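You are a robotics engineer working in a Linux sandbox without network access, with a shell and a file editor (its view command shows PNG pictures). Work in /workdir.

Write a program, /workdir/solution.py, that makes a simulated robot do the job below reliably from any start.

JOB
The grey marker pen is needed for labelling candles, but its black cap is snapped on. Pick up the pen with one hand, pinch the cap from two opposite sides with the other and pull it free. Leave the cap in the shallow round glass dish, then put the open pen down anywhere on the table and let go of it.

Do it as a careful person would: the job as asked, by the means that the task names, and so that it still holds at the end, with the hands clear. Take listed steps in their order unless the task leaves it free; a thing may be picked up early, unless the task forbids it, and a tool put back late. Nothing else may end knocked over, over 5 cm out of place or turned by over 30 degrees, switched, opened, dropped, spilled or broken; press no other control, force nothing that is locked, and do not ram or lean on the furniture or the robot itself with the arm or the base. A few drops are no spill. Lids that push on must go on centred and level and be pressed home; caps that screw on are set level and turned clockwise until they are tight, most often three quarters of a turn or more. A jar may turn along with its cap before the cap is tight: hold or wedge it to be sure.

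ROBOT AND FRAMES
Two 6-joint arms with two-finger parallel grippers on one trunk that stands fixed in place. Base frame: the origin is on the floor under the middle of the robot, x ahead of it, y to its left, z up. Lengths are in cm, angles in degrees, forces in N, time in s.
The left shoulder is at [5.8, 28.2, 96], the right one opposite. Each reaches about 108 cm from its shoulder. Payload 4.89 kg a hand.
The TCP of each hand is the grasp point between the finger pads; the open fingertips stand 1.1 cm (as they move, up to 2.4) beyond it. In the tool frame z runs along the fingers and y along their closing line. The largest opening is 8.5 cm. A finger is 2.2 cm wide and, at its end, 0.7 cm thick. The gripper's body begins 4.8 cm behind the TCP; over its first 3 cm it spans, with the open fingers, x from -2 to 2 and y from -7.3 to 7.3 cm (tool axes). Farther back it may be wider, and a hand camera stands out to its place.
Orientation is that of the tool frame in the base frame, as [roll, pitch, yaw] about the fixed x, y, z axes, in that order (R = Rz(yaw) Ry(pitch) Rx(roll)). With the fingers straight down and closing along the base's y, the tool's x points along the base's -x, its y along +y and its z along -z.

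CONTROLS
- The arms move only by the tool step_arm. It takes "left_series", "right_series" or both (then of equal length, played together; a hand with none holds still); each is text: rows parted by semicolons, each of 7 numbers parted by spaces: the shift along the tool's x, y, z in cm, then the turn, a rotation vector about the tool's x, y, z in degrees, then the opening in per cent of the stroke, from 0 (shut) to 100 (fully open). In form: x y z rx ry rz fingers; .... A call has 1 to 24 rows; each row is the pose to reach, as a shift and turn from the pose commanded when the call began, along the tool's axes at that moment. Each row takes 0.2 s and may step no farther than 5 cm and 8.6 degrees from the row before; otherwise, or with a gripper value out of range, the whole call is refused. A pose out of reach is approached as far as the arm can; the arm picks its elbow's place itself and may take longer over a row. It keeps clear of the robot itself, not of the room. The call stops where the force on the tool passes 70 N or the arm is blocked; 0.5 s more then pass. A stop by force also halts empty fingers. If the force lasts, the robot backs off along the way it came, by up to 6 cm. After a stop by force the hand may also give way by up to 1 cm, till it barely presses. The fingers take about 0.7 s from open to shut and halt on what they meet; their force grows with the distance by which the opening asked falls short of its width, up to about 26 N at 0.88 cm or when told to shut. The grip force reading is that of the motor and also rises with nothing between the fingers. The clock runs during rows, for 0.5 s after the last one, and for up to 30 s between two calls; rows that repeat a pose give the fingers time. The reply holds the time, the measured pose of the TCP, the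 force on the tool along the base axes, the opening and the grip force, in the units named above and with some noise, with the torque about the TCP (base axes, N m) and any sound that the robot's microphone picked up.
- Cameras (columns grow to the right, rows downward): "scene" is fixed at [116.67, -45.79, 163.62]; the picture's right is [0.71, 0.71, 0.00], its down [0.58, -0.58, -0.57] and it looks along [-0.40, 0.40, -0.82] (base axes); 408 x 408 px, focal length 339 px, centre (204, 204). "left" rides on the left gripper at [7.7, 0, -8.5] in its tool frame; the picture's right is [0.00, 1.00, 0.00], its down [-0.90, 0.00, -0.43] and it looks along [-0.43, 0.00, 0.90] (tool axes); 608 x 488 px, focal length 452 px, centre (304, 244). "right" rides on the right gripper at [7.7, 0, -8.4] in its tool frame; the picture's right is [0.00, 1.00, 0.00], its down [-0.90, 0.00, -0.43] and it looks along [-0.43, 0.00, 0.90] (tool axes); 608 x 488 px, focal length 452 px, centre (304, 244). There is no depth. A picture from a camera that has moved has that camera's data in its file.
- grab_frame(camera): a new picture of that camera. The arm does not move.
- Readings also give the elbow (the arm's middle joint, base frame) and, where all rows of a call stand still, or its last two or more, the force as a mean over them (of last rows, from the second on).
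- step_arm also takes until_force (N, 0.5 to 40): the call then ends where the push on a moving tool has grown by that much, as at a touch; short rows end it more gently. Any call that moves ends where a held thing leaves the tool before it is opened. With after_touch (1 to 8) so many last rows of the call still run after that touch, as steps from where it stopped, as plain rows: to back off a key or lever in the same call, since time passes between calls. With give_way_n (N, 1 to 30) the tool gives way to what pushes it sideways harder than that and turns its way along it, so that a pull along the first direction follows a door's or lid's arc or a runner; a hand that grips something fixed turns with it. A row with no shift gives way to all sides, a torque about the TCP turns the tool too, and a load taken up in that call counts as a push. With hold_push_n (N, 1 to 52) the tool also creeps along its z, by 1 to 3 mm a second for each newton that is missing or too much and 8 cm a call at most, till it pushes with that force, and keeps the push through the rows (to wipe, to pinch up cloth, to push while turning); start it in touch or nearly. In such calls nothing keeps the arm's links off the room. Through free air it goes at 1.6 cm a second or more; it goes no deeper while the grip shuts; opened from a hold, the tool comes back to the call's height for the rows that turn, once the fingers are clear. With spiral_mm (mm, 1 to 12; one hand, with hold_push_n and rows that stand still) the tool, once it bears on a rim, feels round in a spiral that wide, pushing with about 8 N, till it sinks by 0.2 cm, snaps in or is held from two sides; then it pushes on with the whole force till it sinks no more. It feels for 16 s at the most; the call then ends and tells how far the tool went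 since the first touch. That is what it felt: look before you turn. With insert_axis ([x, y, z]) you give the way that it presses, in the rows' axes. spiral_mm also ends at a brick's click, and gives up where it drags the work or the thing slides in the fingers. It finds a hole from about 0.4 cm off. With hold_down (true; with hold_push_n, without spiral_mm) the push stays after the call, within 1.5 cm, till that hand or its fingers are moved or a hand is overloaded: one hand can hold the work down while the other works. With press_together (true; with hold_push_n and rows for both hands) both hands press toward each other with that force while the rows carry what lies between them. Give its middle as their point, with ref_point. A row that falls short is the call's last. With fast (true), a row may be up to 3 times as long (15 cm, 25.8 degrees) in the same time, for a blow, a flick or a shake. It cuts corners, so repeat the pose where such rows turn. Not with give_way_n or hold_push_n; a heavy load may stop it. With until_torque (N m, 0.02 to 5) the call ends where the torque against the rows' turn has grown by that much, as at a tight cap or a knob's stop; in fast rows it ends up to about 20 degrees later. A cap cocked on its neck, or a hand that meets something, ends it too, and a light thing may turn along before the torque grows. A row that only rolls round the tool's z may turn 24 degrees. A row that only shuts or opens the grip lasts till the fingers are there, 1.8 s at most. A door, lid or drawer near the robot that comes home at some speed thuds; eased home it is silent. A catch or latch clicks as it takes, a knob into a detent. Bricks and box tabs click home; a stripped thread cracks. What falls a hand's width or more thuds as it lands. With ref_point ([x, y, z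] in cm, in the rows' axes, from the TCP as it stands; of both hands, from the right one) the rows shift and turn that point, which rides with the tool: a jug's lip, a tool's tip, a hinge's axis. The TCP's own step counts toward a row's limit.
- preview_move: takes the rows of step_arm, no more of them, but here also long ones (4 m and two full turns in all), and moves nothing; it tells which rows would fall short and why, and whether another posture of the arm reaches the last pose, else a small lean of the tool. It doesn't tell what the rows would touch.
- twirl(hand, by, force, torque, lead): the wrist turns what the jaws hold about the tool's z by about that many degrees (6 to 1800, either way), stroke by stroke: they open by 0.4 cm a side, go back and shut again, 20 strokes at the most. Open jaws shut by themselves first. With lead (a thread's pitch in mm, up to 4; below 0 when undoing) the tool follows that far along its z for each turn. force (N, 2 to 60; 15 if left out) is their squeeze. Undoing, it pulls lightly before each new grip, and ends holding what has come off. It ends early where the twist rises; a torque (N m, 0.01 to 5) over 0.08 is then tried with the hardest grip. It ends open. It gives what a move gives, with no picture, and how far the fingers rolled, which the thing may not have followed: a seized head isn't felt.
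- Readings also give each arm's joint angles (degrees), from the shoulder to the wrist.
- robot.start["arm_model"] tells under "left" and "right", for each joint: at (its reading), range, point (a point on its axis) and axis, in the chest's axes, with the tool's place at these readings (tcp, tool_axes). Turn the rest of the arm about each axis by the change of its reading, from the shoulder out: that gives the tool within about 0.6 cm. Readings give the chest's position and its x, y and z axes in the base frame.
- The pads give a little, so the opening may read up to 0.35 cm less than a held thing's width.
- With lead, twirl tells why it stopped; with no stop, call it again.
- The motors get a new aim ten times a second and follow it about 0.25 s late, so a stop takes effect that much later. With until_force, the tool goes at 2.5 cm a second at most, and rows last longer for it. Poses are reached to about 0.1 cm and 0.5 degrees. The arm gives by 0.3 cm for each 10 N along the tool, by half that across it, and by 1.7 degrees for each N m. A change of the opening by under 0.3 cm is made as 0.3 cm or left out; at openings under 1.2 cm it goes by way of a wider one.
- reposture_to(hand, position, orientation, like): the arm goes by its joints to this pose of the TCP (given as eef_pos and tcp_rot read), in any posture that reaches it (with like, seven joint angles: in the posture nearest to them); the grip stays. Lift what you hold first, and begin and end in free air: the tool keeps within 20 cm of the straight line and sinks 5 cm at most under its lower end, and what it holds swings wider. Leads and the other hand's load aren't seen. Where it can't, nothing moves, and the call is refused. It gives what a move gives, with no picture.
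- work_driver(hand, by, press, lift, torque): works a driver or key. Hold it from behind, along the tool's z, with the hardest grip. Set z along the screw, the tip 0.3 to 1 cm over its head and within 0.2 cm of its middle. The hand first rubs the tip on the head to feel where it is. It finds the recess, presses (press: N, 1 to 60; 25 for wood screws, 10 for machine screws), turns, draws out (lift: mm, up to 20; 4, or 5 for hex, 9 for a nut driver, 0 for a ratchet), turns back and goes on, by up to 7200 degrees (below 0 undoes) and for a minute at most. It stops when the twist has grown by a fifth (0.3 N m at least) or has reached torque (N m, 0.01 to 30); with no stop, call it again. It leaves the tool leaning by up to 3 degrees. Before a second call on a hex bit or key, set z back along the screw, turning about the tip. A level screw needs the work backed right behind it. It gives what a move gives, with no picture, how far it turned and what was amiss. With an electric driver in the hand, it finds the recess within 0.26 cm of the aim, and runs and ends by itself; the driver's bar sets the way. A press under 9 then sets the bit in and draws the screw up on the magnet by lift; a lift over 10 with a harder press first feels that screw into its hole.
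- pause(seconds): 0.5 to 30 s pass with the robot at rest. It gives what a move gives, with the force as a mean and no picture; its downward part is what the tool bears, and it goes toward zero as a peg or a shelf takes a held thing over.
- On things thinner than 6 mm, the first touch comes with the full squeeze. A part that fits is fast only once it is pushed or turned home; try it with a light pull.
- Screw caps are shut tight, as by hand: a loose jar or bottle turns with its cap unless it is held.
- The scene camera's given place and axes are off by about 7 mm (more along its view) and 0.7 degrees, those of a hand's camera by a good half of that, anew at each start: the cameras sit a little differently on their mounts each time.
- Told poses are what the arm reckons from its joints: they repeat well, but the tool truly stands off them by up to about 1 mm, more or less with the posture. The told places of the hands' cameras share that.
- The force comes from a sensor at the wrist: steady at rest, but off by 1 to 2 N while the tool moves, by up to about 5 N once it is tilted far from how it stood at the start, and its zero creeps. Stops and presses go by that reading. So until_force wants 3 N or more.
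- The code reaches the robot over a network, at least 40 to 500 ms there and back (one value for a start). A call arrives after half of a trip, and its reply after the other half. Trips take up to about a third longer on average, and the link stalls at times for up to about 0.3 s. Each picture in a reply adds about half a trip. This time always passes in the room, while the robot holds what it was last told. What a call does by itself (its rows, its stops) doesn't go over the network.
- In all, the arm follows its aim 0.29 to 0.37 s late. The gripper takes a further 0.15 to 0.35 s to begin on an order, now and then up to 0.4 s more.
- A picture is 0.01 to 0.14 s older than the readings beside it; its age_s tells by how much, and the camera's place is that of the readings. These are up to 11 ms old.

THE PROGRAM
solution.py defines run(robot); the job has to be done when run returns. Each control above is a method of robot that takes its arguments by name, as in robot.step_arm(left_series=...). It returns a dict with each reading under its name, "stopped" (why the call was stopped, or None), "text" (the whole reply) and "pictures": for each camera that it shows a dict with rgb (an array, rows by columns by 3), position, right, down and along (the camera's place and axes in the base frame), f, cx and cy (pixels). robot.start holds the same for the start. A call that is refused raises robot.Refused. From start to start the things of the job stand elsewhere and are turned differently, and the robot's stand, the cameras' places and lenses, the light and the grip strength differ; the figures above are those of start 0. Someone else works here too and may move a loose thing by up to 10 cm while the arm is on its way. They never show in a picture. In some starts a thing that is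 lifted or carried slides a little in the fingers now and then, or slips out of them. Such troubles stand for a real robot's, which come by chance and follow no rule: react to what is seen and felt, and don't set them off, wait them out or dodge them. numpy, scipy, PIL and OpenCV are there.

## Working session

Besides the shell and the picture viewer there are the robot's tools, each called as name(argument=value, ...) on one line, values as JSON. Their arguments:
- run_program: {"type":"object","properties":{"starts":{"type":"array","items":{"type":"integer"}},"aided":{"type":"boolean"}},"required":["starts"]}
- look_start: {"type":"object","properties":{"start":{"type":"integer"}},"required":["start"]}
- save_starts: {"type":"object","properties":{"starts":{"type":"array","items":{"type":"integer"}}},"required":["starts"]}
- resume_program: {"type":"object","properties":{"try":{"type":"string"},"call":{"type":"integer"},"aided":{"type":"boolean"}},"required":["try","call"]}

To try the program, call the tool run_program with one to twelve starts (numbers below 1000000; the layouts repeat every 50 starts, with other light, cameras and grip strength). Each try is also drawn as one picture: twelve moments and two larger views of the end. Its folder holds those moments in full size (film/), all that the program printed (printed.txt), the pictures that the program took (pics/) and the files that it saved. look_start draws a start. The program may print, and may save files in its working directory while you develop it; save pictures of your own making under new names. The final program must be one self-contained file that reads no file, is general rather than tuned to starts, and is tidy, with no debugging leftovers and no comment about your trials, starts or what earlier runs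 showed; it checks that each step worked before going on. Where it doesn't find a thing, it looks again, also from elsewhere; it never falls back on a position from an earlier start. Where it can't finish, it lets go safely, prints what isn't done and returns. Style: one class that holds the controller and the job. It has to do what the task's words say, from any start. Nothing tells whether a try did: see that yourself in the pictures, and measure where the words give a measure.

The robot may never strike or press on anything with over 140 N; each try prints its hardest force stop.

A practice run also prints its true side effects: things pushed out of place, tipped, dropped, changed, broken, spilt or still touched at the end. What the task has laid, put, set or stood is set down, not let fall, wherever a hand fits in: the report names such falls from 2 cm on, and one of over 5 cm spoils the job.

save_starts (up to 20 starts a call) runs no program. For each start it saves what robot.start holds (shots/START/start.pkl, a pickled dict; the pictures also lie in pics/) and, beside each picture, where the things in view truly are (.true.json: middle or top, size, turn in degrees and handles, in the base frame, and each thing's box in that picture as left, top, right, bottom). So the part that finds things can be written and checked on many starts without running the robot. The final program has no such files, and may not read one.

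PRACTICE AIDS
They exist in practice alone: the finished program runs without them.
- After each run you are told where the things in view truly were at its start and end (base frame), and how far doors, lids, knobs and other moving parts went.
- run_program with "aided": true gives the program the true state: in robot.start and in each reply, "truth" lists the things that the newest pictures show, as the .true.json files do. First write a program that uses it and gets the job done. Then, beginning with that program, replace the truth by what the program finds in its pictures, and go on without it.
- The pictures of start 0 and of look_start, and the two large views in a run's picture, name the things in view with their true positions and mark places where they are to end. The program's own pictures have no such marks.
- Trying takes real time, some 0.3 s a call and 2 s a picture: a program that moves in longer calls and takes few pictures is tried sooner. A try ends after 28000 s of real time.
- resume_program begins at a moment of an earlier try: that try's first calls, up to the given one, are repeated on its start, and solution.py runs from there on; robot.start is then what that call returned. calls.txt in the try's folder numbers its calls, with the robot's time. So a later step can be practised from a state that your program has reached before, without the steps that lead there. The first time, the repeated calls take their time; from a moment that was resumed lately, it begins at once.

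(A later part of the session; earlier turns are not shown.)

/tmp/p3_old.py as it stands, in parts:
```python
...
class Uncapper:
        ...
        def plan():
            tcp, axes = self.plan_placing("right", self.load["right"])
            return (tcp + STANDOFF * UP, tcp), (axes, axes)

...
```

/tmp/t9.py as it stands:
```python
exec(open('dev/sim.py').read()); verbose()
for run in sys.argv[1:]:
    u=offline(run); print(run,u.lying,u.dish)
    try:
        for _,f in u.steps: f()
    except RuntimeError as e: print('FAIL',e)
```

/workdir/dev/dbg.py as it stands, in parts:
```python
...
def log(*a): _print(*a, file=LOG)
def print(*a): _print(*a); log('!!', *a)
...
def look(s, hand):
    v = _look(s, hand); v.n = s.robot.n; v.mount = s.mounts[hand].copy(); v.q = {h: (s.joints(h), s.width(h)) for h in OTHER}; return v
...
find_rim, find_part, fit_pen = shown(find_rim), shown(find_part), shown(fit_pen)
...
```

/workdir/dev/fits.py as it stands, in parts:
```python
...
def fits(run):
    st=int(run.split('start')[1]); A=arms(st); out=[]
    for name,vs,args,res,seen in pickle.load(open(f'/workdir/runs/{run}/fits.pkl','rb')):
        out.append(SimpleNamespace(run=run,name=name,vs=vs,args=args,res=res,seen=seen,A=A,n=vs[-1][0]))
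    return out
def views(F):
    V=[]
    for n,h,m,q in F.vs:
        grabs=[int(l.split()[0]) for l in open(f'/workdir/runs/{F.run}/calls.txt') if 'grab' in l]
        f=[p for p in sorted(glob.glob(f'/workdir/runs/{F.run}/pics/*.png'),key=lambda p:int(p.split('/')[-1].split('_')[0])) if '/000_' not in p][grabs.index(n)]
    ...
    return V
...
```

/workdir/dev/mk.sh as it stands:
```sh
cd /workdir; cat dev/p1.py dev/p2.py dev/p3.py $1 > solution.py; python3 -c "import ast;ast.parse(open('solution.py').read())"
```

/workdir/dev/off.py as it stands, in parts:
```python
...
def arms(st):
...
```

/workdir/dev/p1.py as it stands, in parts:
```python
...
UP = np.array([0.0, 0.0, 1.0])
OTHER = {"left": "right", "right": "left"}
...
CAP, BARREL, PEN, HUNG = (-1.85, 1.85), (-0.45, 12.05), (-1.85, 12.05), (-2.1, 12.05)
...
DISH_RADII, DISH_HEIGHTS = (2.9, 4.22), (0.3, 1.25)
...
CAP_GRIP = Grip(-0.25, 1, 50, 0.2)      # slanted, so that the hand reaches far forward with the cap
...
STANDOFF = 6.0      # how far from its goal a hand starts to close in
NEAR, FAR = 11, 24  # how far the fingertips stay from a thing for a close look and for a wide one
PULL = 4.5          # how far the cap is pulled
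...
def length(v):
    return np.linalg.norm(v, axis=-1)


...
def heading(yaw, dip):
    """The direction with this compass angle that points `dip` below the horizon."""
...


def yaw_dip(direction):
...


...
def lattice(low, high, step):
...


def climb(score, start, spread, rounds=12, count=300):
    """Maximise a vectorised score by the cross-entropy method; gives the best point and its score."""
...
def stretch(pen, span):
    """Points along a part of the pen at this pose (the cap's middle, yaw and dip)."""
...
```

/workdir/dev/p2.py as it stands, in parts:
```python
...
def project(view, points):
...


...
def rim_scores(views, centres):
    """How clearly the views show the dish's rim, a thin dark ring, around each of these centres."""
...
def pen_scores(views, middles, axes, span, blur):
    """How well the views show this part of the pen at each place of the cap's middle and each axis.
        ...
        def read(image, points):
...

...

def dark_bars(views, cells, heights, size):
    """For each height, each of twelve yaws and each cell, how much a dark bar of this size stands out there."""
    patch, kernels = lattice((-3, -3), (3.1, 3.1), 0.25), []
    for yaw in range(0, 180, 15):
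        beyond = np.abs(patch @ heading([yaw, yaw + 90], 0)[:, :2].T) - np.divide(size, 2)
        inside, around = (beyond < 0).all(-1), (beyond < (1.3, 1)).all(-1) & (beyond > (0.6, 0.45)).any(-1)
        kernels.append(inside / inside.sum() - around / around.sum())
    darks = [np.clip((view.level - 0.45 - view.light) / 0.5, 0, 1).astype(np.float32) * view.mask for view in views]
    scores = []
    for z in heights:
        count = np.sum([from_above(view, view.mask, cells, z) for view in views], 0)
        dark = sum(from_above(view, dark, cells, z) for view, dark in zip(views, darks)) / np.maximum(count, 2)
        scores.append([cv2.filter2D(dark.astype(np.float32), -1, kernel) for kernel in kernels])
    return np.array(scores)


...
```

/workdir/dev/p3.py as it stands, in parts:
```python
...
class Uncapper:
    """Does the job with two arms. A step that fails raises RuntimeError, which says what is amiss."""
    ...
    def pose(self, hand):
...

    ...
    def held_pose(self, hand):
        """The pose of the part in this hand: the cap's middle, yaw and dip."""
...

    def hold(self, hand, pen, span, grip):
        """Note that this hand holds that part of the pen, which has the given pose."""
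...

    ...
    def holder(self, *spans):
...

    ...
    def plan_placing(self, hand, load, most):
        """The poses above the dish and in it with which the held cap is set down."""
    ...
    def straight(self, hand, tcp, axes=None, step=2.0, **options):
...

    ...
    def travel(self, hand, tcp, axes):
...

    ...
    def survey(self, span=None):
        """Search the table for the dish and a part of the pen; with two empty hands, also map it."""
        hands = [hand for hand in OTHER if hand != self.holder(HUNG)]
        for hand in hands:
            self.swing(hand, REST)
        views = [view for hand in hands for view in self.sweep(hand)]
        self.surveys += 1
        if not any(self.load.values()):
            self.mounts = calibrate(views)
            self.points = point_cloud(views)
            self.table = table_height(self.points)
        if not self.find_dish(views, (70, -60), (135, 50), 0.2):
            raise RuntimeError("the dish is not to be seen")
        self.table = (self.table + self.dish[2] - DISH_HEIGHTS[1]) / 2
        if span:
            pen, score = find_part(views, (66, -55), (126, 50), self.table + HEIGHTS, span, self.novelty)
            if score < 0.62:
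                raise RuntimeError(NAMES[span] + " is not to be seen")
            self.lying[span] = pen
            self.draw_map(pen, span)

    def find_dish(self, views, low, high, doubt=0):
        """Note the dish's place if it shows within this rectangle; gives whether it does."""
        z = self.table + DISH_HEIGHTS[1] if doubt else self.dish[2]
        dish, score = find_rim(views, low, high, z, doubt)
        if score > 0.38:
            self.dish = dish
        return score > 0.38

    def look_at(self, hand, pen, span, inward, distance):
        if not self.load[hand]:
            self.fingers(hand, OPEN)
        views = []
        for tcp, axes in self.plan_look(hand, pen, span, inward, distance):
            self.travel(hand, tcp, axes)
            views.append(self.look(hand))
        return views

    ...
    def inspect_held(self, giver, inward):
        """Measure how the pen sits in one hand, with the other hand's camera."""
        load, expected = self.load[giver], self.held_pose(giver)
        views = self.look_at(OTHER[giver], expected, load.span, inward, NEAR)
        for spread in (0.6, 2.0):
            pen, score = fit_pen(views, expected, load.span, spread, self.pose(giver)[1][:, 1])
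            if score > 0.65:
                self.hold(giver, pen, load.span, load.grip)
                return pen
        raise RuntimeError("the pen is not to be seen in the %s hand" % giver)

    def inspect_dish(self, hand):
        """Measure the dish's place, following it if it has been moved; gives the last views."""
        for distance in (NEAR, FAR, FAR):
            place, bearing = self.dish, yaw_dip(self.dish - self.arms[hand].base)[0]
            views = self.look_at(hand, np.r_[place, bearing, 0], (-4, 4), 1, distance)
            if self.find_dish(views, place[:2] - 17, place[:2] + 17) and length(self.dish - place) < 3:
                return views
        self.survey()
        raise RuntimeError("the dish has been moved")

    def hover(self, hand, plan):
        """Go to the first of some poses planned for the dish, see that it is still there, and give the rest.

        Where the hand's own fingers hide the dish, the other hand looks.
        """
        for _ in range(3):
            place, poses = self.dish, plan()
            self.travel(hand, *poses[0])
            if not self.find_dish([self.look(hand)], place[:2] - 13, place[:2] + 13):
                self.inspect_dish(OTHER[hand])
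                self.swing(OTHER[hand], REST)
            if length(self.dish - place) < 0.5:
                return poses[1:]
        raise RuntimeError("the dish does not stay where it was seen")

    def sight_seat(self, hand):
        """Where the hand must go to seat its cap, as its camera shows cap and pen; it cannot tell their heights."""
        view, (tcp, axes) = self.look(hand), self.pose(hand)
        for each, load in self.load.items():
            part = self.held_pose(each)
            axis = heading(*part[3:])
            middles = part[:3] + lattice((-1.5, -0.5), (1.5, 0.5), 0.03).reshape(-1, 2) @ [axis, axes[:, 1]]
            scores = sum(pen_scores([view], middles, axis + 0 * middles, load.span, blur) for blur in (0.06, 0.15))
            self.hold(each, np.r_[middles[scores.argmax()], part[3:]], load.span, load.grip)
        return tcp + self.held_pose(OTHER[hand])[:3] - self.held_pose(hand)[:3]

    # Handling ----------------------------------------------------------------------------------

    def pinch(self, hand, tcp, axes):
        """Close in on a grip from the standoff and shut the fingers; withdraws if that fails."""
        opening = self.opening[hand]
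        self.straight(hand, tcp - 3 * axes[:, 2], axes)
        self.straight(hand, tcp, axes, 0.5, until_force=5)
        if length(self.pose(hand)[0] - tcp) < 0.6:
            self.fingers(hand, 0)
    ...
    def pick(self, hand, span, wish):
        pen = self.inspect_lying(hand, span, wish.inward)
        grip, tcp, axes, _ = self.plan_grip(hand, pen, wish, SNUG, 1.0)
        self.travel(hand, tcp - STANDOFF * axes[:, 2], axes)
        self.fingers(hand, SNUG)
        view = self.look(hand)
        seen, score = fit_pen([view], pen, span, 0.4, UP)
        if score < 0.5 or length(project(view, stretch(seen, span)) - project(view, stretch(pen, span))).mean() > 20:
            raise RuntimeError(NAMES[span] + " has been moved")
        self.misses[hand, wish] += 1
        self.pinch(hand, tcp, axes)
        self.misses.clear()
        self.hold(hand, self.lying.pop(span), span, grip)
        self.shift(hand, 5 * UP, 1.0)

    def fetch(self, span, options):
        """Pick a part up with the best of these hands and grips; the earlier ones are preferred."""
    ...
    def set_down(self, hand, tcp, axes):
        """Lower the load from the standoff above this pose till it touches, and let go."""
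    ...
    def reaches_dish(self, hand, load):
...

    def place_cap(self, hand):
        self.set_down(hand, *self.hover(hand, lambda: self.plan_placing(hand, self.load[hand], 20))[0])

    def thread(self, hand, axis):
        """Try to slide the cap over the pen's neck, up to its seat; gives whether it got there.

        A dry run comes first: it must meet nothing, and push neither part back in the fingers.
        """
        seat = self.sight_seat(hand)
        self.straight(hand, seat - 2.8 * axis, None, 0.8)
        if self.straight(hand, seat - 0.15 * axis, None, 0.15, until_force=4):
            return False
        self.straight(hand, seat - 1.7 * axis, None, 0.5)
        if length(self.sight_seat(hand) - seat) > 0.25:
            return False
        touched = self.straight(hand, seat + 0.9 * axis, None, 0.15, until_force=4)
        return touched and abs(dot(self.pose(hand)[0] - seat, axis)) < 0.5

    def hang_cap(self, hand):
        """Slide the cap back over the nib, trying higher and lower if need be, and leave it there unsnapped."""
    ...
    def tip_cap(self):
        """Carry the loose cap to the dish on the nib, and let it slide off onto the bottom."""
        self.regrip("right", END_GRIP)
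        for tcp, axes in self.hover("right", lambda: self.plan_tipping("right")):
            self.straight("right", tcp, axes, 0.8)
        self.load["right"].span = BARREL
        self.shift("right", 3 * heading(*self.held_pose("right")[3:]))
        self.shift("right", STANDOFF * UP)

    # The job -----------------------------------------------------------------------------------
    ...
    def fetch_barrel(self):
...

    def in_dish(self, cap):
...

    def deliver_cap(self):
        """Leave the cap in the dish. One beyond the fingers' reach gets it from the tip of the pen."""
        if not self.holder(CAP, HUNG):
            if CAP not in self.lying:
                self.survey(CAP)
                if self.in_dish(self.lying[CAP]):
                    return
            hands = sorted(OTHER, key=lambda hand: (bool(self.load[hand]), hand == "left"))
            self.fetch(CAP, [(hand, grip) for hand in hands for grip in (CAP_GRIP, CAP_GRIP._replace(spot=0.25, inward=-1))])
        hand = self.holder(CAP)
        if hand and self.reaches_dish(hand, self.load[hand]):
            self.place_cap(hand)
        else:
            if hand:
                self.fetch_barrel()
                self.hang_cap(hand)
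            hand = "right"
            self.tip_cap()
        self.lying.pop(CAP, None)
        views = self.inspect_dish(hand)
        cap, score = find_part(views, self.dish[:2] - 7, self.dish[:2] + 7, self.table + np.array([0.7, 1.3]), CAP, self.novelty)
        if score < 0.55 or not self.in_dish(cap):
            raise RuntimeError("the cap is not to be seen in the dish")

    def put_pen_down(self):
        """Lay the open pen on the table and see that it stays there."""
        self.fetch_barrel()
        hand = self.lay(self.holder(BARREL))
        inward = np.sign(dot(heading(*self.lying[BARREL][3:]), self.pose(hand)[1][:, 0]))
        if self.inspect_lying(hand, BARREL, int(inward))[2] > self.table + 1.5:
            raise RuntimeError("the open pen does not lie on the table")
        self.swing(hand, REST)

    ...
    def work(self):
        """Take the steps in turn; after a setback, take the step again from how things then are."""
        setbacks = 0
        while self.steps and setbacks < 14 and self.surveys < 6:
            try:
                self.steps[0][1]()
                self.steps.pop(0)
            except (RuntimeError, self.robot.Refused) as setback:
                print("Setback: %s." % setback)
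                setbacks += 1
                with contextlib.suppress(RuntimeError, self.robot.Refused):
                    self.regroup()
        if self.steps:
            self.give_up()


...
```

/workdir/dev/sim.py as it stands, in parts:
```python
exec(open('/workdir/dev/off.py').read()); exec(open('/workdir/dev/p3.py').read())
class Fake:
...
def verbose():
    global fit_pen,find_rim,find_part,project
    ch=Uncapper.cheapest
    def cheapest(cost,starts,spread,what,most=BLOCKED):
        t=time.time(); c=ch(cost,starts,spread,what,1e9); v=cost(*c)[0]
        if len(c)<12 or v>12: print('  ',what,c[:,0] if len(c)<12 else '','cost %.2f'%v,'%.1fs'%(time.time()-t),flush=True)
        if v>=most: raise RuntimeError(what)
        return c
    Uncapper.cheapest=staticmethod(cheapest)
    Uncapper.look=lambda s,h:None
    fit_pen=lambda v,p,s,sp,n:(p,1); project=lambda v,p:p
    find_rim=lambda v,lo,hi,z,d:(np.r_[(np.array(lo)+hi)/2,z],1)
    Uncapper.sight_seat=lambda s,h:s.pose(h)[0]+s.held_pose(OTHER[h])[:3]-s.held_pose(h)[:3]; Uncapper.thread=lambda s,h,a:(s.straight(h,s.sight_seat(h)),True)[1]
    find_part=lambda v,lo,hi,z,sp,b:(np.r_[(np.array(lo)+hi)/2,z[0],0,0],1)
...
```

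View /tmp/m.png

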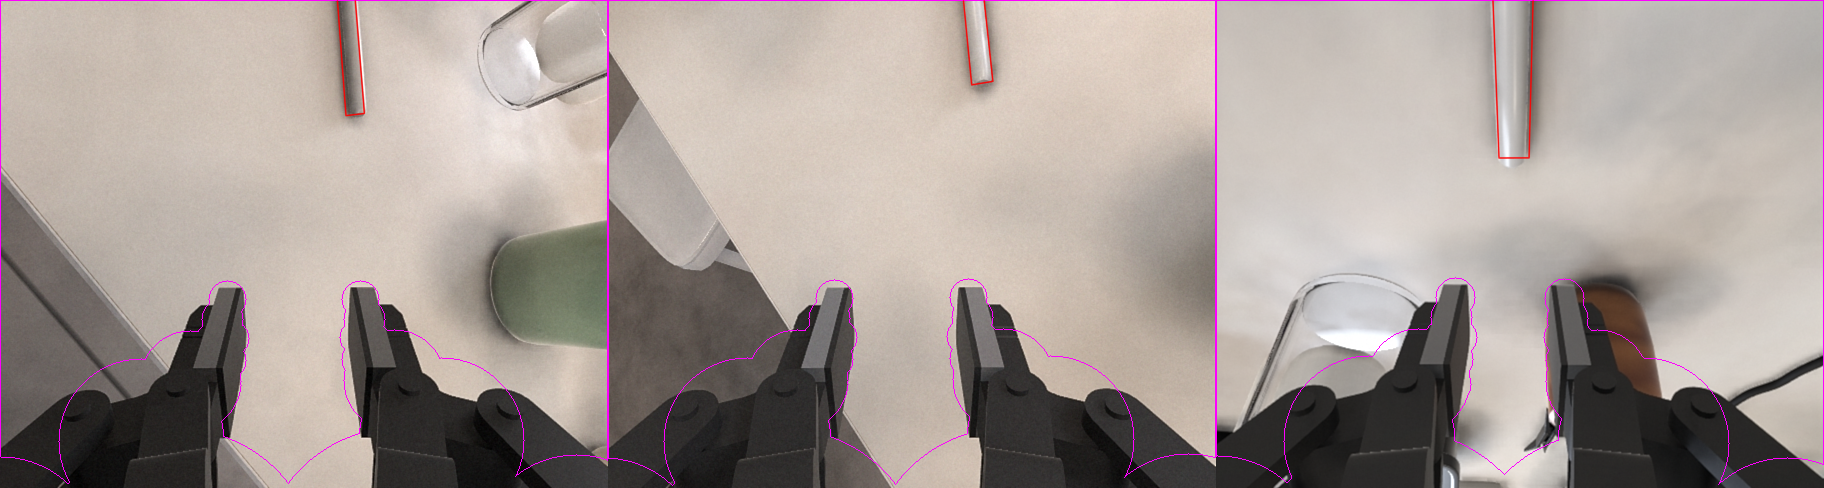

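```bash
cd /workdir && cat > /tmp/v.py <<'EOF'
exec(open('dev/fits.py').read())
rng=np.random.default_rng(1)
for run in sys.argv[1:]:
  for f in fits(run):
    if f.name=='fit_pen' and len(f.vs)==1:
        V=views(f); pen,span=f.args[:2]
        def loc(p):
            ax=heading(*p[3:]); S=lattice((-4,-4),(4,4),.15).reshape(-1,2); M=p[:3]+S@np.array([ax,np.cross(ax,UP)]); s=pen_scores(V,M,ax+0*M,span,.2); return S[s.argmax()],s.max()
        neg=[loc(pen+np.r_[rng.uniform(2,10)*heading(rng.uniform(0,360),0),rng.normal(0,15),0]) for k in range(30)]
        print(run,f.n,loc(pen),'false ok',sum((np.abs(S)<(1.2,.6)).all() and s>.3 for S,s in neg))
EOF
(python3 /tmp/v.py 033_start6 033_start4 033_start9 026_start0 > /tmp/o1 2>&1 & python3 /tmp/v.py 033_start2 033_start7 033_start21 026_start1 > /tmp/o2 2>&1; wait); cat /tmp/o1 /tmp/o2
```

```text
033_start6 107 (array([0.2 , 0.05]), np.float64(0.7414421282316509)) false ok 0
033_start6 248 (array([ 0.35, -0.1 ]), np.float64(0.5495277573080625)) false ok 1
033_start6 257 (array([ 0.2, -0.1]), np.float64(0.6152734968397352)) false ok 0
033_start6 364 (array([0.35, 0.05]), np.float64(0.40372048007826505)) false ok 1
033_start6 373 (array([0.05, 0.05]), np.float64(0.45756802131024693)) false ok 0
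033_start4 107 (array([0.2 , 0.05]), np.float64(0.7440541919909025)) false ok 0
033_start4 138 (array([-0.25,  0.05]), np.float64(0.8254912941755649)) false ok 0
033_start9 107 (array([0.05, 0.05]), np.float64(0.7352497201216849)) false ok 0
026_start0 107 (array([0.2 , 0.05]), np.float64(0.749140086926912)) false ok 0
033_start2 107 (array([0.05, 0.05]), np.float64(0.7330595819573653)) false ok 0
033_start7 107 (array([0.05, 0.05]), np.float64(0.7423426979466489)) false ok 0
033_start21 108 (array([ 0.2, -0.1]), np.float64(0.7171311127512079)) false ok 0
026_start1 107 (array([0.2 , 0.05]), np.float64(0.746751534311395)) false ok 0
```

```bash
cd /workdir && python3 - <<'EOF'
def rep(s,a,b):
    assert s.count(a)==1,(s.count(a),a); return s.replace(a,b)
s=open('dev/p1.py').read()
s=rep(s,'NEAR, FAR = 11, 24 ','NEAR, FAR = 11, 32 ')
open('dev/p1.py','w').write(s)
s=open('dev/p2.py').read()
s=rep(s,'def dark_bars(','''def best_shift(view, pen, span, across, reach, step):
    """The shift of a part, within reach along its axis and across it, that one view shows best."""
    axis = heading(*pen[3:])
    shifts = lattice(np.negative(reach), reach, step).reshape(-1, 2) @ [axis, across]
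    scores = sum(pen_scores([view], pen[:3] + shifts, axis + 0 * shifts, span, blur * step) for blur in (2, 5))
    return shifts[scores.argmax()]


def dark_bars(''')
open('dev/p2.py','w').write(s)
s=open('dev/p3.py').read()
i,j=s.index('    def find_dish('),s.index('    def look_at(')
s=s[:i]+'''    def find_dish(self, views, low, high, doubt=0):
        """Note the dish's place if it shows clearly within this rectangle; gives whether it does."""
        z = self.table + DISH_HEIGHTS[1] if doubt else self.dish[2]
        dish, score = find_rim(views, low, high, z, doubt)
        if score > 0.42:
            self.dish = dish
        return score > 0.42

    def dish_stays(self, views):
        """Whether the dish is at its last place; a faint match is enough for that."""
        if self.dish is None:
            return False
        dish, score = climb(lambda centres: rim_scores(views, centres), self.dish, (0.4, 0.4, 0), 6, 150)
        return score > 0.19 and length(dish - self.dish) < 0.8

'''+s[j:]
s=rep(s,'if not self.find_dish(views, (70, -60), (135, 50), 0.2):','if not self.find_dish(views, (70, -60), (135, 50), 0.2) and not self.dish_stays(views):')
s=rep(s,'''        for spread in (0.6, 2.0):
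            pen, score = fit_pen(views, expected, load.span, spread, self.pose(giver)[1][:, 1])
            if score > 0.65:
                self.hold(giver, pen, load.span, load.grip)
                return pen
        raise RuntimeError("the pen is not to be seen in the %s hand" % giver)
''','''        fits = [fit_pen(views, expected, load.span, spread, self.pose(giver)[1][:, 1]) for spread in (0.6, 2.0)]
        pen, score = max(fits, key=lambda fit: fit[1])
        if score < 0.55:
            raise RuntimeError("the pen is not to be seen in the %s hand" % giver)
        self.hold(giver, pen, load.span, load.grip)
        return pen
''')
i,j=s.index('    def inspect_dish('),s.index('    # Handling ---')
s=s[:i]+'''    def inspect_dish(self, hand):
        """Measure the dish's place, following it if it has been moved; gives the last views."""
        for distance in (NEAR, FAR, NEAR):
            place, bearing = self.dish, yaw_dip(self.dish - self.arms[hand].base)[0]
            views = self.look_at(hand, np.r_[place, bearing, 0], (-4, 4), 1, distance)
            if self.dish_stays(views):
                return views
            self.find_dish(views, place[:2] - 17, place[:2] + 17)
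        self.survey()
        raise RuntimeError("the dish has been moved")

    def hover(self, hand, plan):
        """Go to the first of some poses planned for the dish, see that it is still there, and give the rest."""
        poses = plan()
        self.travel(hand, *poses[0])
        if not self.dish_stays([self.look(hand)]):
            self.inspect_dish(hand)
            poses = plan()
            self.travel(hand, *poses[0])
        return poses[1:]

    def sight_seat(self, hand):
        """Where the hand must go to seat its cap, as its camera shows cap and pen; it cannot tell their heights."""
        view, (tcp, axes) = self.look(hand), self.pose(hand)
        for each, load in self.load.items():
            shift = best_shift(view, self.held_pose(each), load.span, axes[:, 1], (1.5, 0.5), 0.03)
            load.at += shift @ self.pose(each)[1]
        return tcp + self.held_pose(OTHER[hand])[:3] - self.held_pose(hand)[:3]

'''+s[j:]
s=rep(s,'''        view = self.look(hand)
        seen, score = fit_pen([view], pen, span, 0.4, UP)
        if score < 0.5 or length(project(view, stretch(seen, span)) - project(view, stretch(pen, span))).mean() > 20:
''','''        if length(best_shift(self.look(hand), pen, span, heading(pen[3] + 90, 0), (3.5, 3.5), 0.08)) > 0.9:
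''')
s=rep(s,'''        seat = self.sight_seat(hand)
        self.straight(hand, seat - 2.8 * axis, None, 0.8)
        if self.straight(hand, seat - 0.15 * axis, None, 0.15, until_force=4):
            return False
        self.straight(hand, seat - 1.7 * axis, None, 0.5)
''','''        self.straight(hand, self.sight_seat(hand) - 3 * axis, None, 0.8)
        seat = self.sight_seat(hand)
        self.straight(hand, seat - 2.8 * axis, None, 0.8)
        if self.straight(hand, seat - 0.15 * axis, None, 0.15, until_force=4):
            return False
        self.straight(hand, seat - 3 * axis, None, 0.5)
''')
s=rep(s,'''        """Carry the loose cap to the dish on the nib, and let it slide off onto the bottom."""''','''        """Carry the loose cap to the dish on the nib and let it slide off; gives views from the way back."""''')
s=rep(s,'''        self.shift("right", 3 * heading(*self.held_pose("right")[3:]))
        self.shift("right", STANDOFF * UP)
''','''        back, views = heading(*self.held_pose("right")[3:]), []
        for way in (4 * back, 3 * back + 2 * UP):
            self.shift("right", way)
            views.append(self.look("right"))
        return views
''')
s=rep(s,'''    def place_cap(self, hand):
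        self.set_down(hand, *self.hover(hand, lambda: self.plan_placing(hand, self.load[hand], 20))[0])
''','''    def place_cap(self, hand):
        """Set the cap down in the dish; gives views from the way back."""
        self.set_down(hand, *self.hover(hand, lambda: self.plan_placing(hand, self.load[hand], 20))[0])
        return self.inspect_dish(hand)
''')
i,j=s.index('    def deliver_cap('),s.index('    def put_pen_down(')
s=s[:i]+'''    def shows_cap_in_dish(self, views):
        low, high, heights = self.dish[:2] - 7, self.dish[:2] + 7, self.table + np.array([0.7, 1.3])
        cap, score = find_part(views, low, high, heights, CAP, self.novelty)
        return score > 0.6 and self.in_dish(cap) and self.dish_stays(views)

    def deliver_cap(self):
        """Leave the cap in the dish. One beyond the fingers' reach gets it from the tip of the pen."""
        if not self.holder(CAP, HUNG):
            if CAP not in self.lying:
                self.survey(CAP)
                if self.in_dish(self.lying[CAP]):
                    return
            hands = sorted(OTHER, key=lambda hand: (bool(self.load[hand]), hand == "left"))
            grips = (CAP_GRIP, CAP_GRIP._replace(spot=-CAP_GRIP.spot, inward=-1))
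            self.fetch(CAP, [(hand, grip) for hand in hands for grip in grips])
        hand = self.holder(CAP)
        if hand and self.reaches_dish(hand, self.load[hand]):
            views = self.place_cap(hand)
        else:
            if hand:
                self.fetch_barrel()
                self.hang_cap(hand)
            hand, views = "right", self.tip_cap()
        self.lying.pop(CAP, None)
        if not self.shows_cap_in_dish(views) and not self.shows_cap_in_dish(self.inspect_dish(hand)):
            raise RuntimeError("the cap is not to be seen in the dish")

'''+s[j:]
s=rep(s,'setbacks < 14 and self.surveys < 6','setbacks < 25 and self.surveys < 7')
open('dev/p3.py','w').write(s)
s=open('dev/dbg.py').read()
s+='''_bs = best_shift
def best_shift(view, pen, span, across, reach, step):
    r = _bs(view, pen, span, across, reach, step)
    if step > .05: log('   glance', r)
    return r
_ds = Uncapper.dish_stays
def dish_stays(s, views):
    r = _ds(s, views); log('   stays', len(views), r, s.dish is not None and '%.2f' % climb(lambda c: rim_scores(views, c), s.dish, (0.4, 0.4, 0), 6, 150)[1]); return r
Uncapper.dish_stays = dish_stays
'''
open('dev/dbg.py','w').write(s)
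EOF
sh dev/mk.sh dev/dbg.py && sed -i "s/global fit_pen,find_rim,find_part,project/global fit_pen,find_rim,find_part,project,best_shift; best_shift=lambda *a:np.zeros(3); Uncapper.dish_stays=lambda s,v:True/" dev/sim.py && python3 /tmp/t9.py 012_start1 013_start13 2>&1 | grep -i "fail\|error"
cat > dev/sum.sh <<'EOF'
# one-screen summary of runs
for r in "$@"; do d=/workdir/runs/$r; echo "== $r"; grep -h "^!!\|left the tool\|leant\|Traceback\|Error\|heard: [a-z, ]*\(thud\|snap\)" $d/log.txt | sed 's/stopped in row \([0-9]*\) ([a-z ]*): /r\1 /; s/  */ /g' | cut -c1-150 | head -${N:-14}; grep -h "truth.*marker cap" $d/log.txt | tail -1 | sed 's/  */ /g'; done
EOF
```

```text
(no output)
```

run_program(starts=[6,4,3,8,122,135,247,319], aided=true)

```text
start 6: the program ran to its end; ended at 495 s after 285 calls; force stops 0; side effects: none; picture: runs/034_start6/film.png
truly, at the start (base frame, cm): marker pen middle [102.0, 2.2, 85.0], turned 0.0 degrees; glass dish middle [120.5, -2.2, 76.7], turned 165.0 degrees; round scale tare key middle [86.4, -27.7, 77.8], slid to -0.0 (shut 0.0, open 0.1); round scale power key middle [86.2, -36.2, 77.8], slid to -0.0 (shut 0.0, open 0.1)
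truly, at the end (base frame, cm): marker pen middle [89.5, 23.2, 76.5], turned -2.0 degrees; glass dish middle [120.5, -2.2, 76.7], turned 165.0 degrees; shallow plastic cup middle [86.8, -57.1, 77.1], turned -90.0 degrees; round scale power key middle [86.2, -36.2, 77.8], slid to -0.0 (shut 0.0, open 0.1)
truly, parts that move: round scale tare key slides from 0 (shut) to 1 (open) mm: -0 at the start, -0 to -0 on the way, -0 at the end; round scale power key slides from 0 (shut) to 1 (open) mm: -0 at the start, -0 to -0 on the way, -0 at the end; thermometer trigger slides from 0 (shut) to 5 (open) mm: -0 at the start, -0 to -0 on the way, -0 at the end
end calls 285 t 495 cpu 106

start 4: the program ran to its end; ended at 1286 s after 520 calls; force stops 0; side effects: marker is still touched; picture: runs/034_start4/film.png
truly, at the start (base frame, cm): marker pen middle [102.0, 7.2, 85.0], turned 0.0 degrees; glass dish middle [122.3, -15.7, 76.7], turned -99.0 degrees
truly, at the end (base frame, cm): marker pen middle [89.4, 19.5, 92.7], turned 101.0 degrees; glass dish middle [122.3, -15.7, 76.7], turned -99.0 degrees; candle middle [102.0, 8.0, 80.3], turned -90.0 degrees; marker cap middle [101.4, 36.3, 76.5], turned 19.0 degrees; tall steel jug middle [95.7, -8.6, 82.1], turned -29.0 degrees; small clear jar middle [113.2, 21.2, 80.3], turned -90.0 degrees; wooden pot middle [111.1, 33.4, 79.0], turned -90.0 degrees; wick holder middle [110.6, -9.7, 86.5], turned -78.0 degrees; wick middle [110.5, -9.5, 84.5], turned -90.0 degrees; grey candle jar middle [110.5, -9.5, 81.1], turned -90.0 degrees; white candle jar middle [121.4, 18.5, 81.1], turned -90.0 degrees; round scale middle [92.7, -27.1, 76.9], turned -92.0 degrees; hot plate cord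 middle [119.2, 50.4, 76.8]
truly, parts that move: round scale power key slides from 0 (shut) to 1 (open) mm: -0 at the start, -0 to -0 on the way, -0 at the end; round scale tare key slides from 0 (shut) to 1 (open) mm: -0 at the start, -0 to -0 on the way, -0 at the end; thermometer trigger slides from 0 (shut) to 5 (open) mm: -0 at the start, -0 to -0 on the way, -0 at the end
Setback: the cap has slipped from the left hand.
Setback: the left hand has missed its grip.
Setback: the cap has slipped from the left hand.
Setback: the left hand has missed its grip.
Setback: the left hand has missed its grip.
Setback: the left arm was held up.
Setback: the left hand has missed its grip.
Setback: the left hand has missed its grip.
Setback: the left hand has missed its grip.
Setback: the left hand has missed its grip.
Setback: the left hand has missed its grip.
Setback: the left hand has missed its grip.
Setback: the left hand has missed its grip.
Setback: the left hand has missed its grip.
Setback: the left hand has missed its grip.
Setback: the left hand has missed its grip.
Setback: the left hand has missed its grip.
Setback: the left hand has missed its grip.
Setback: the left hand has missed its grip.
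Setback: the left hand has missed its grip.
Setback: the left hand has missed its grip.
Setback: the left hand has missed its grip.
Setback: the left hand has missed its grip.
Setback: the left hand has missed its grip.
Setback: the left hand has missed its grip.
Not done: the cap is not in the dish; the open pen is not put down.
end calls 520 t 1284 cpu 314

start 3: the program ran to its end; ended at 987 s after 465 calls; force stops 0; side effects: none; picture: runs/034_start3/film.png
truly, at the start (base frame, cm): marker pen middle [97.0, 2.2, 85.0], turned 0.0 degrees; glass dish middle [116.9, -21.1, 76.7], turned -165.0 degrees; round scale tare key middle [81.4, -27.7, 77.8], slid to -0.0 (shut 0.0, open 0.1); round scale power key middle [81.2, -36.2, 77.8], slid to -0.0 (shut 0.0, open 0.1); tall steel jug middle [90.7, -13.6, 82.1], turned -29.0 degrees; round scale middle [87.7, -32.1, 76.9], turned -92.0 degrees; bar spoon middle [92.1, -48.9, 88.8], turned -116.0 degrees; marker cap middle [96.9, 8.0, 85.0], turned 0.0 degrees
truly, at the end (base frame, cm): marker pen middle [93.3, 16.1, 76.5], turned -95.0 degrees; glass dish middle [116.9, -21.1, 76.7], turned -165.0 degrees; bar spoon middle [92.1, -48.9, 88.8], turned -116.0 degrees; shallow plastic cup middle [81.8, -57.1, 77.1], turned -90.0 degrees; round scale power key middle [81.2, -36.2, 77.8], slid to -0.0 (shut 0.0, open 0.1); small steel jug middle [91.1, -54.2, 81.1], turned 67.0 degrees
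truly, parts that move: round scale tare key slides from 0 (shut) to 1 (open) mm: -0 at the start, -0 to -0 on the way, -0 at the end; round scale power key slides from 0 (shut) to 1 (open) mm: -0 at the start, -0 to -0 on the way, -0 at the end; thermometer trigger slides from 0 (shut) to 5 (open) mm: -0 at the start, -0 to -0 on the way, -0 at the end
Setback: the pen has slipped from the right hand.
Setback: the right hand has missed its grip.
Setback: the right hand has missed its grip.
Setback: the right hand has missed its grip.
Setback: the right hand has missed its grip.
Setback: the right hand has missed its grip.
Setback: the right hand has missed its grip.
Setback: the right hand has missed its grip.
Setback: the right hand has missed its grip.
Setback: the right hand has missed its grip.
Setback: the right hand has missed its grip.
Setback: the right hand has missed its grip.
Setback: the right hand has missed its grip.
Setback: the right hand has missed its grip.
Setback: the right hand has missed its grip.
Setback: the right hand has missed its grip.
Setback: the right hand has missed its grip.
Setback: the right hand has missed its grip.
Setback: the right hand has missed its grip.
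Setback: the right hand has missed its grip.
Setback: the right hand has missed its grip.
Setback: the right hand has missed its grip.
Setback: the right hand has missed its grip.
Setback: the right hand has missed its grip.
Setback: the right hand has missed its grip.
Not done: the cap is not pulled off; the cap is not in the dish; the open pen is not put down.
end calls 465 t 986 cpu 190

start 8: the program ran to its end; ended at 373 s after 196 calls; force stops 0; side effects: none; picture: runs/034_start8/film.png
truly, at the start (base frame, cm): marker pen middle [102.0, -2.8, 85.0], turned 0.0 degrees; glass dish middle [122.1, -25.0, 76.7], turned 1.0 degrees; round scale tare key middle [86.4, -32.7, 77.8], slid to -0.0 (shut 0.0, open 0.1); round scale power key middle [86.2, -41.2, 77.8], slid to -0.0 (shut 0.0, open 0.1)
truly, at the end (base frame, cm): marker pen middle [90.2, 16.4, 76.5], turned -4.0 degrees; glass dish middle [122.1, -25.0, 76.7], turned 1.0 degrees; bar spoon middle [97.1, -53.9, 88.8], turned -116.0 degrees; round scale power key middle [86.2, -41.2, 77.8], slid to -0.0 (shut 0.0, open 0.1)
truly, parts that move: round scale tare key slides from 0 (shut) to 1 (open) mm: -0 at the start, -0 to -0 on the way, -0 at the end; round scale power key slides from 0 (shut) to 1 (open) mm: -0 at the start, -0 to -0 on the way, -0 at the end; thermometer trigger slides from 0 (shut) to 5 (open) mm: -0 at the start, -0 to -0 on the way, -0 at the end
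end calls 196 t 373 cpu 110

start 122: the program ran to its end; ended at 275 s after 155 calls; force stops 0; side effects: none; picture: runs/034_start122/film.png
truly, at the start (base frame, cm): marker pen middle [92.0, 7.2, 85.0], turned 0.0 degrees; glass dish middle [105.0, -19.9, 76.7], turned -90.0 degrees; round scale tare key middle [76.4, -22.7, 77.8], slid to -0.0 (shut 0.0, open 0.1); round scale power key middle [76.2, -31.2, 77.8], slid to -0.0 (shut 0.0, open 0.1); round scale middle [82.7, -27.1, 76.9], turned -92.0 degrees; tall steel jug middle [85.7, -8.6, 82.1], turned -29.0 degrees; wick holder middle [100.6, -9.7, 86.5], turned -78.0 degrees; card stand middle [97.0, -24.8, 77.7], turned -34.0 degrees; marker cap middle [91.9, 13.0, 85.0], turned 0.0 degrees; small steel jug middle [86.1, -49.2, 81.1], turned 67.0 degrees; wick middle [100.5, -9.5, 84.5], turned -90.0 degrees; grey candle jar middle [100.5, -9.5, 81.1], turned -90.0 degrees; wooden pot middle [101.1, 33.4, 79.0], turned -90.0 degrees; glass beaker middle [98.6, -40.4, 79.6], turned -80.0 degrees; thermometer trigger middle [102.5, -31.7, 77.9], slid to -0.0 (shut 0.0, open 0.5); candle middle [92.0, 8.0, 80.3], turned -90.0 degrees
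truly, at the end (base frame, cm): marker pen middle [80.7, 26.0, 76.5], turned 3.0 degrees; glass dish middle [104.7, -19.5, 76.7], turned -90.0 degrees; bar spoon middle [87.1, -43.9, 88.8], turned -116.0 degrees; shallow plastic cup middle [76.8, -52.1, 77.1], turned -90.0 degrees; small steel jug middle [86.1, -49.2, 81.1], turned 67.0 degrees; round scale power key middle [76.2, -31.2, 77.8], slid to -0.0 (shut 0.0, open 0.1); wick holder middle [99.6, -48.8, 86.5], turned -128.0 degrees
truly, parts that move: round scale tare key slides from 0 (shut) to 1 (open) mm: -0 at the start, -0 to -0 on the way, -0 at the end; round scale power key slides from 0 (shut) to 1 (open) mm: -0 at the start, -0 to -0 on the way, -0 at the end; thermometer trigger slides from 0 (shut) to 5 (open) mm: -0 at the start, -0 to -0 on the way, -0 at the end
end calls 155 t 275 cpu 97

start 135: the program ran to its end; ended at 291 s after 155 calls; force stops 0; side effects: none; picture: runs/034_start135/film.png
truly, at the start (base frame, cm): marker pen middle [97.0, -2.8, 85.0], turned 0.0 degrees; glass dish middle [110.0, -29.9, 76.7], turned -90.0 degrees; round scale tare key middle [81.4, -32.7, 77.8], slid to -0.0 (shut 0.0, open 0.1); round scale power key middle [81.2, -41.2, 77.8], slid to -0.0 (shut 0.0, open 0.1); round scale middle [87.7, -37.1, 76.9], turned -92.0 degrees; tall steel jug middle [90.7, -18.6, 82.1], turned -29.0 degrees; bar spoon middle [92.1, -53.9, 88.8], turned -116.0 degrees; card stand middle [102.0, -34.8, 77.7], turned -34.0 degrees; wick holder middle [105.6, -19.7, 86.5], turned -78.0 degrees; small steel jug middle [91.1, -59.2, 81.1], turned 67.0 degrees; wick middle [105.5, -19.5, 84.5], turned -90.0 degrees; grey candle jar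 middle [105.5, -19.5, 81.1], turned -90.0 degrees; glass beaker middle [103.6, -50.4, 79.6], turned -80.0 degrees; thermometer trigger middle [107.5, -41.7, 77.9], slid to -0.0 (shut 0.0, open 0.5); candle middle [97.0, -2.0, 80.3], turned -90.0 degrees
truly, at the end (base frame, cm): marker pen middle [85.6, 17.1, 76.5], turned 7.0 degrees; glass dish middle [110.0, -29.9, 76.7], turned -90.0 degrees; bar spoon middle [92.1, -53.9, 88.8], turned -116.0 degrees; round scale power key middle [81.2, -41.2, 77.8], slid to -0.0 (shut 0.0, open 0.1); shallow plastic cup middle [81.8, -62.1, 77.1], turned -90.0 degrees; round scale tare key middle [81.4, -32.7, 77.8], slid to -0.0 (shut 0.0, open 0.1); small steel jug middle [91.1, -59.2, 81.1], turned 67.0 degrees
truly, parts that move: round scale tare key slides from 0 (shut) to 1 (open) mm: -0 at the start, -0 to -0 on the way, -0 at the end; round scale power key slides from 0 (shut) to 1 (open) mm: -0 at the start, -0 to -0 on the way, -0 at the end; thermometer trigger slides from 0 (shut) to 5 (open) mm: -0 at the start, -0 to -0 on the way, -0 at the end
end calls 155 t 291 cpu 92

start 247: the program ran to its end; ended at 292 s after 155 calls; force stops 0; side effects: none; picture: runs/034_start247/film.png
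truly, at the start (base frame, cm): marker pen middle [97.0, 2.2, 85.0], turned 0.0 degrees; glass dish middle [110.0, -24.9, 76.7], turned -90.0 degrees; round scale tare key middle [81.4, -27.7, 77.8], slid to -0.0 (shut 0.0, open 0.1); round scale power key middle [81.2, -36.2, 77.8], slid to -0.0 (shut 0.0, open 0.1); round scale middle [87.7, -32.1, 76.9], turned -92.0 degrees; tall steel jug middle [90.7, -13.6, 82.1], turned -29.0 degrees; bar spoon middle [92.1, -48.9, 88.8], turned -116.0 degrees; hot plate plug middle [99.7, 48.0, 83.8], turned 90.0 degrees; marker cap middle [96.9, 8.0, 85.0], turned 0.0 degrees
truly, at the end (base frame, cm): marker pen middle [85.4, 21.9, 76.5], turned 6.0 degrees; glass dish middle [110.0, -24.9, 76.7], turned -90.0 degrees; bar spoon middle [92.1, -48.9, 88.8], turned -116.0 degrees; shallow plastic cup middle [81.8, -57.1, 77.1], turned -90.0 degrees; round scale power key middle [81.2, -36.2, 77.8], slid to -0.0 (shut 0.0, open 0.1); small steel jug middle [91.1, -54.2, 81.1], turned 67.0 degrees
truly, parts that move: round scale tare key slides from 0 (shut) to 1 (open) mm: -0 at the start, -0 to -0 on the way, -0 at the end; round scale power key slides from 0 (shut) to 1 (open) mm: -0 at the start, -0 to -0 on the way, -0 at the end; thermometer trigger slides from 0 (shut) to 5 (open) mm: -0 at the start, -0 to -0 on the way, -0 at the end
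end calls 155 t 292 cpu 97

start 319: the program did not end by itself; ended at 123 s after 98 calls; force stops 0; side effects: none; picture: runs/034_start319/film.png
truly, at the start (base frame, cm): marker pen middle [102.0, 7.2, 85.0], turned 0.0 degrees; glass dish middle [115.0, -19.9, 76.7], turned -90.0 degrees; round scale tare key middle [86.4, -22.7, 77.8], slid to -0.0 (shut 0.0, open 0.1); round scale power key middle [86.2, -31.2, 77.8], slid to -0.0 (shut 0.0, open 0.1); round scale middle [92.7, -27.1, 76.9], turned -92.0 degrees; bar spoon middle [97.1, -43.9, 88.8], turned -116.0 degrees; tall steel jug middle [95.7, -8.6, 82.1], turned -29.0 degrees; shallow plastic cup middle [86.8, -52.1, 77.1], turned -90.0 degrees; hot plate plug middle [104.7, 53.0, 83.8], turned 90.0 degrees; marker cap middle [101.9, 13.0, 85.0], turned 0.0 degrees
truly, at the end (base frame, cm): marker pen middle [102.0, 7.2, 85.0], turned 0.0 degrees; glass dish middle [115.0, -19.9, 76.7], turned -90.0 degrees; bar spoon middle [97.1, -43.9, 88.8], turned -116.0 degrees; shallow plastic cup middle [86.8, -52.1, 77.1], turned -90.0 degrees
truly, parts that move: round scale tare key slides from 0 (shut) to 1 (open) mm: -0 at the start, -0 to -0 on the way, -0 at the end; round scale power key slides from 0 (shut) to 1 (open) mm: -0 at the start, -0 to -0 on the way, -0 at the end
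```

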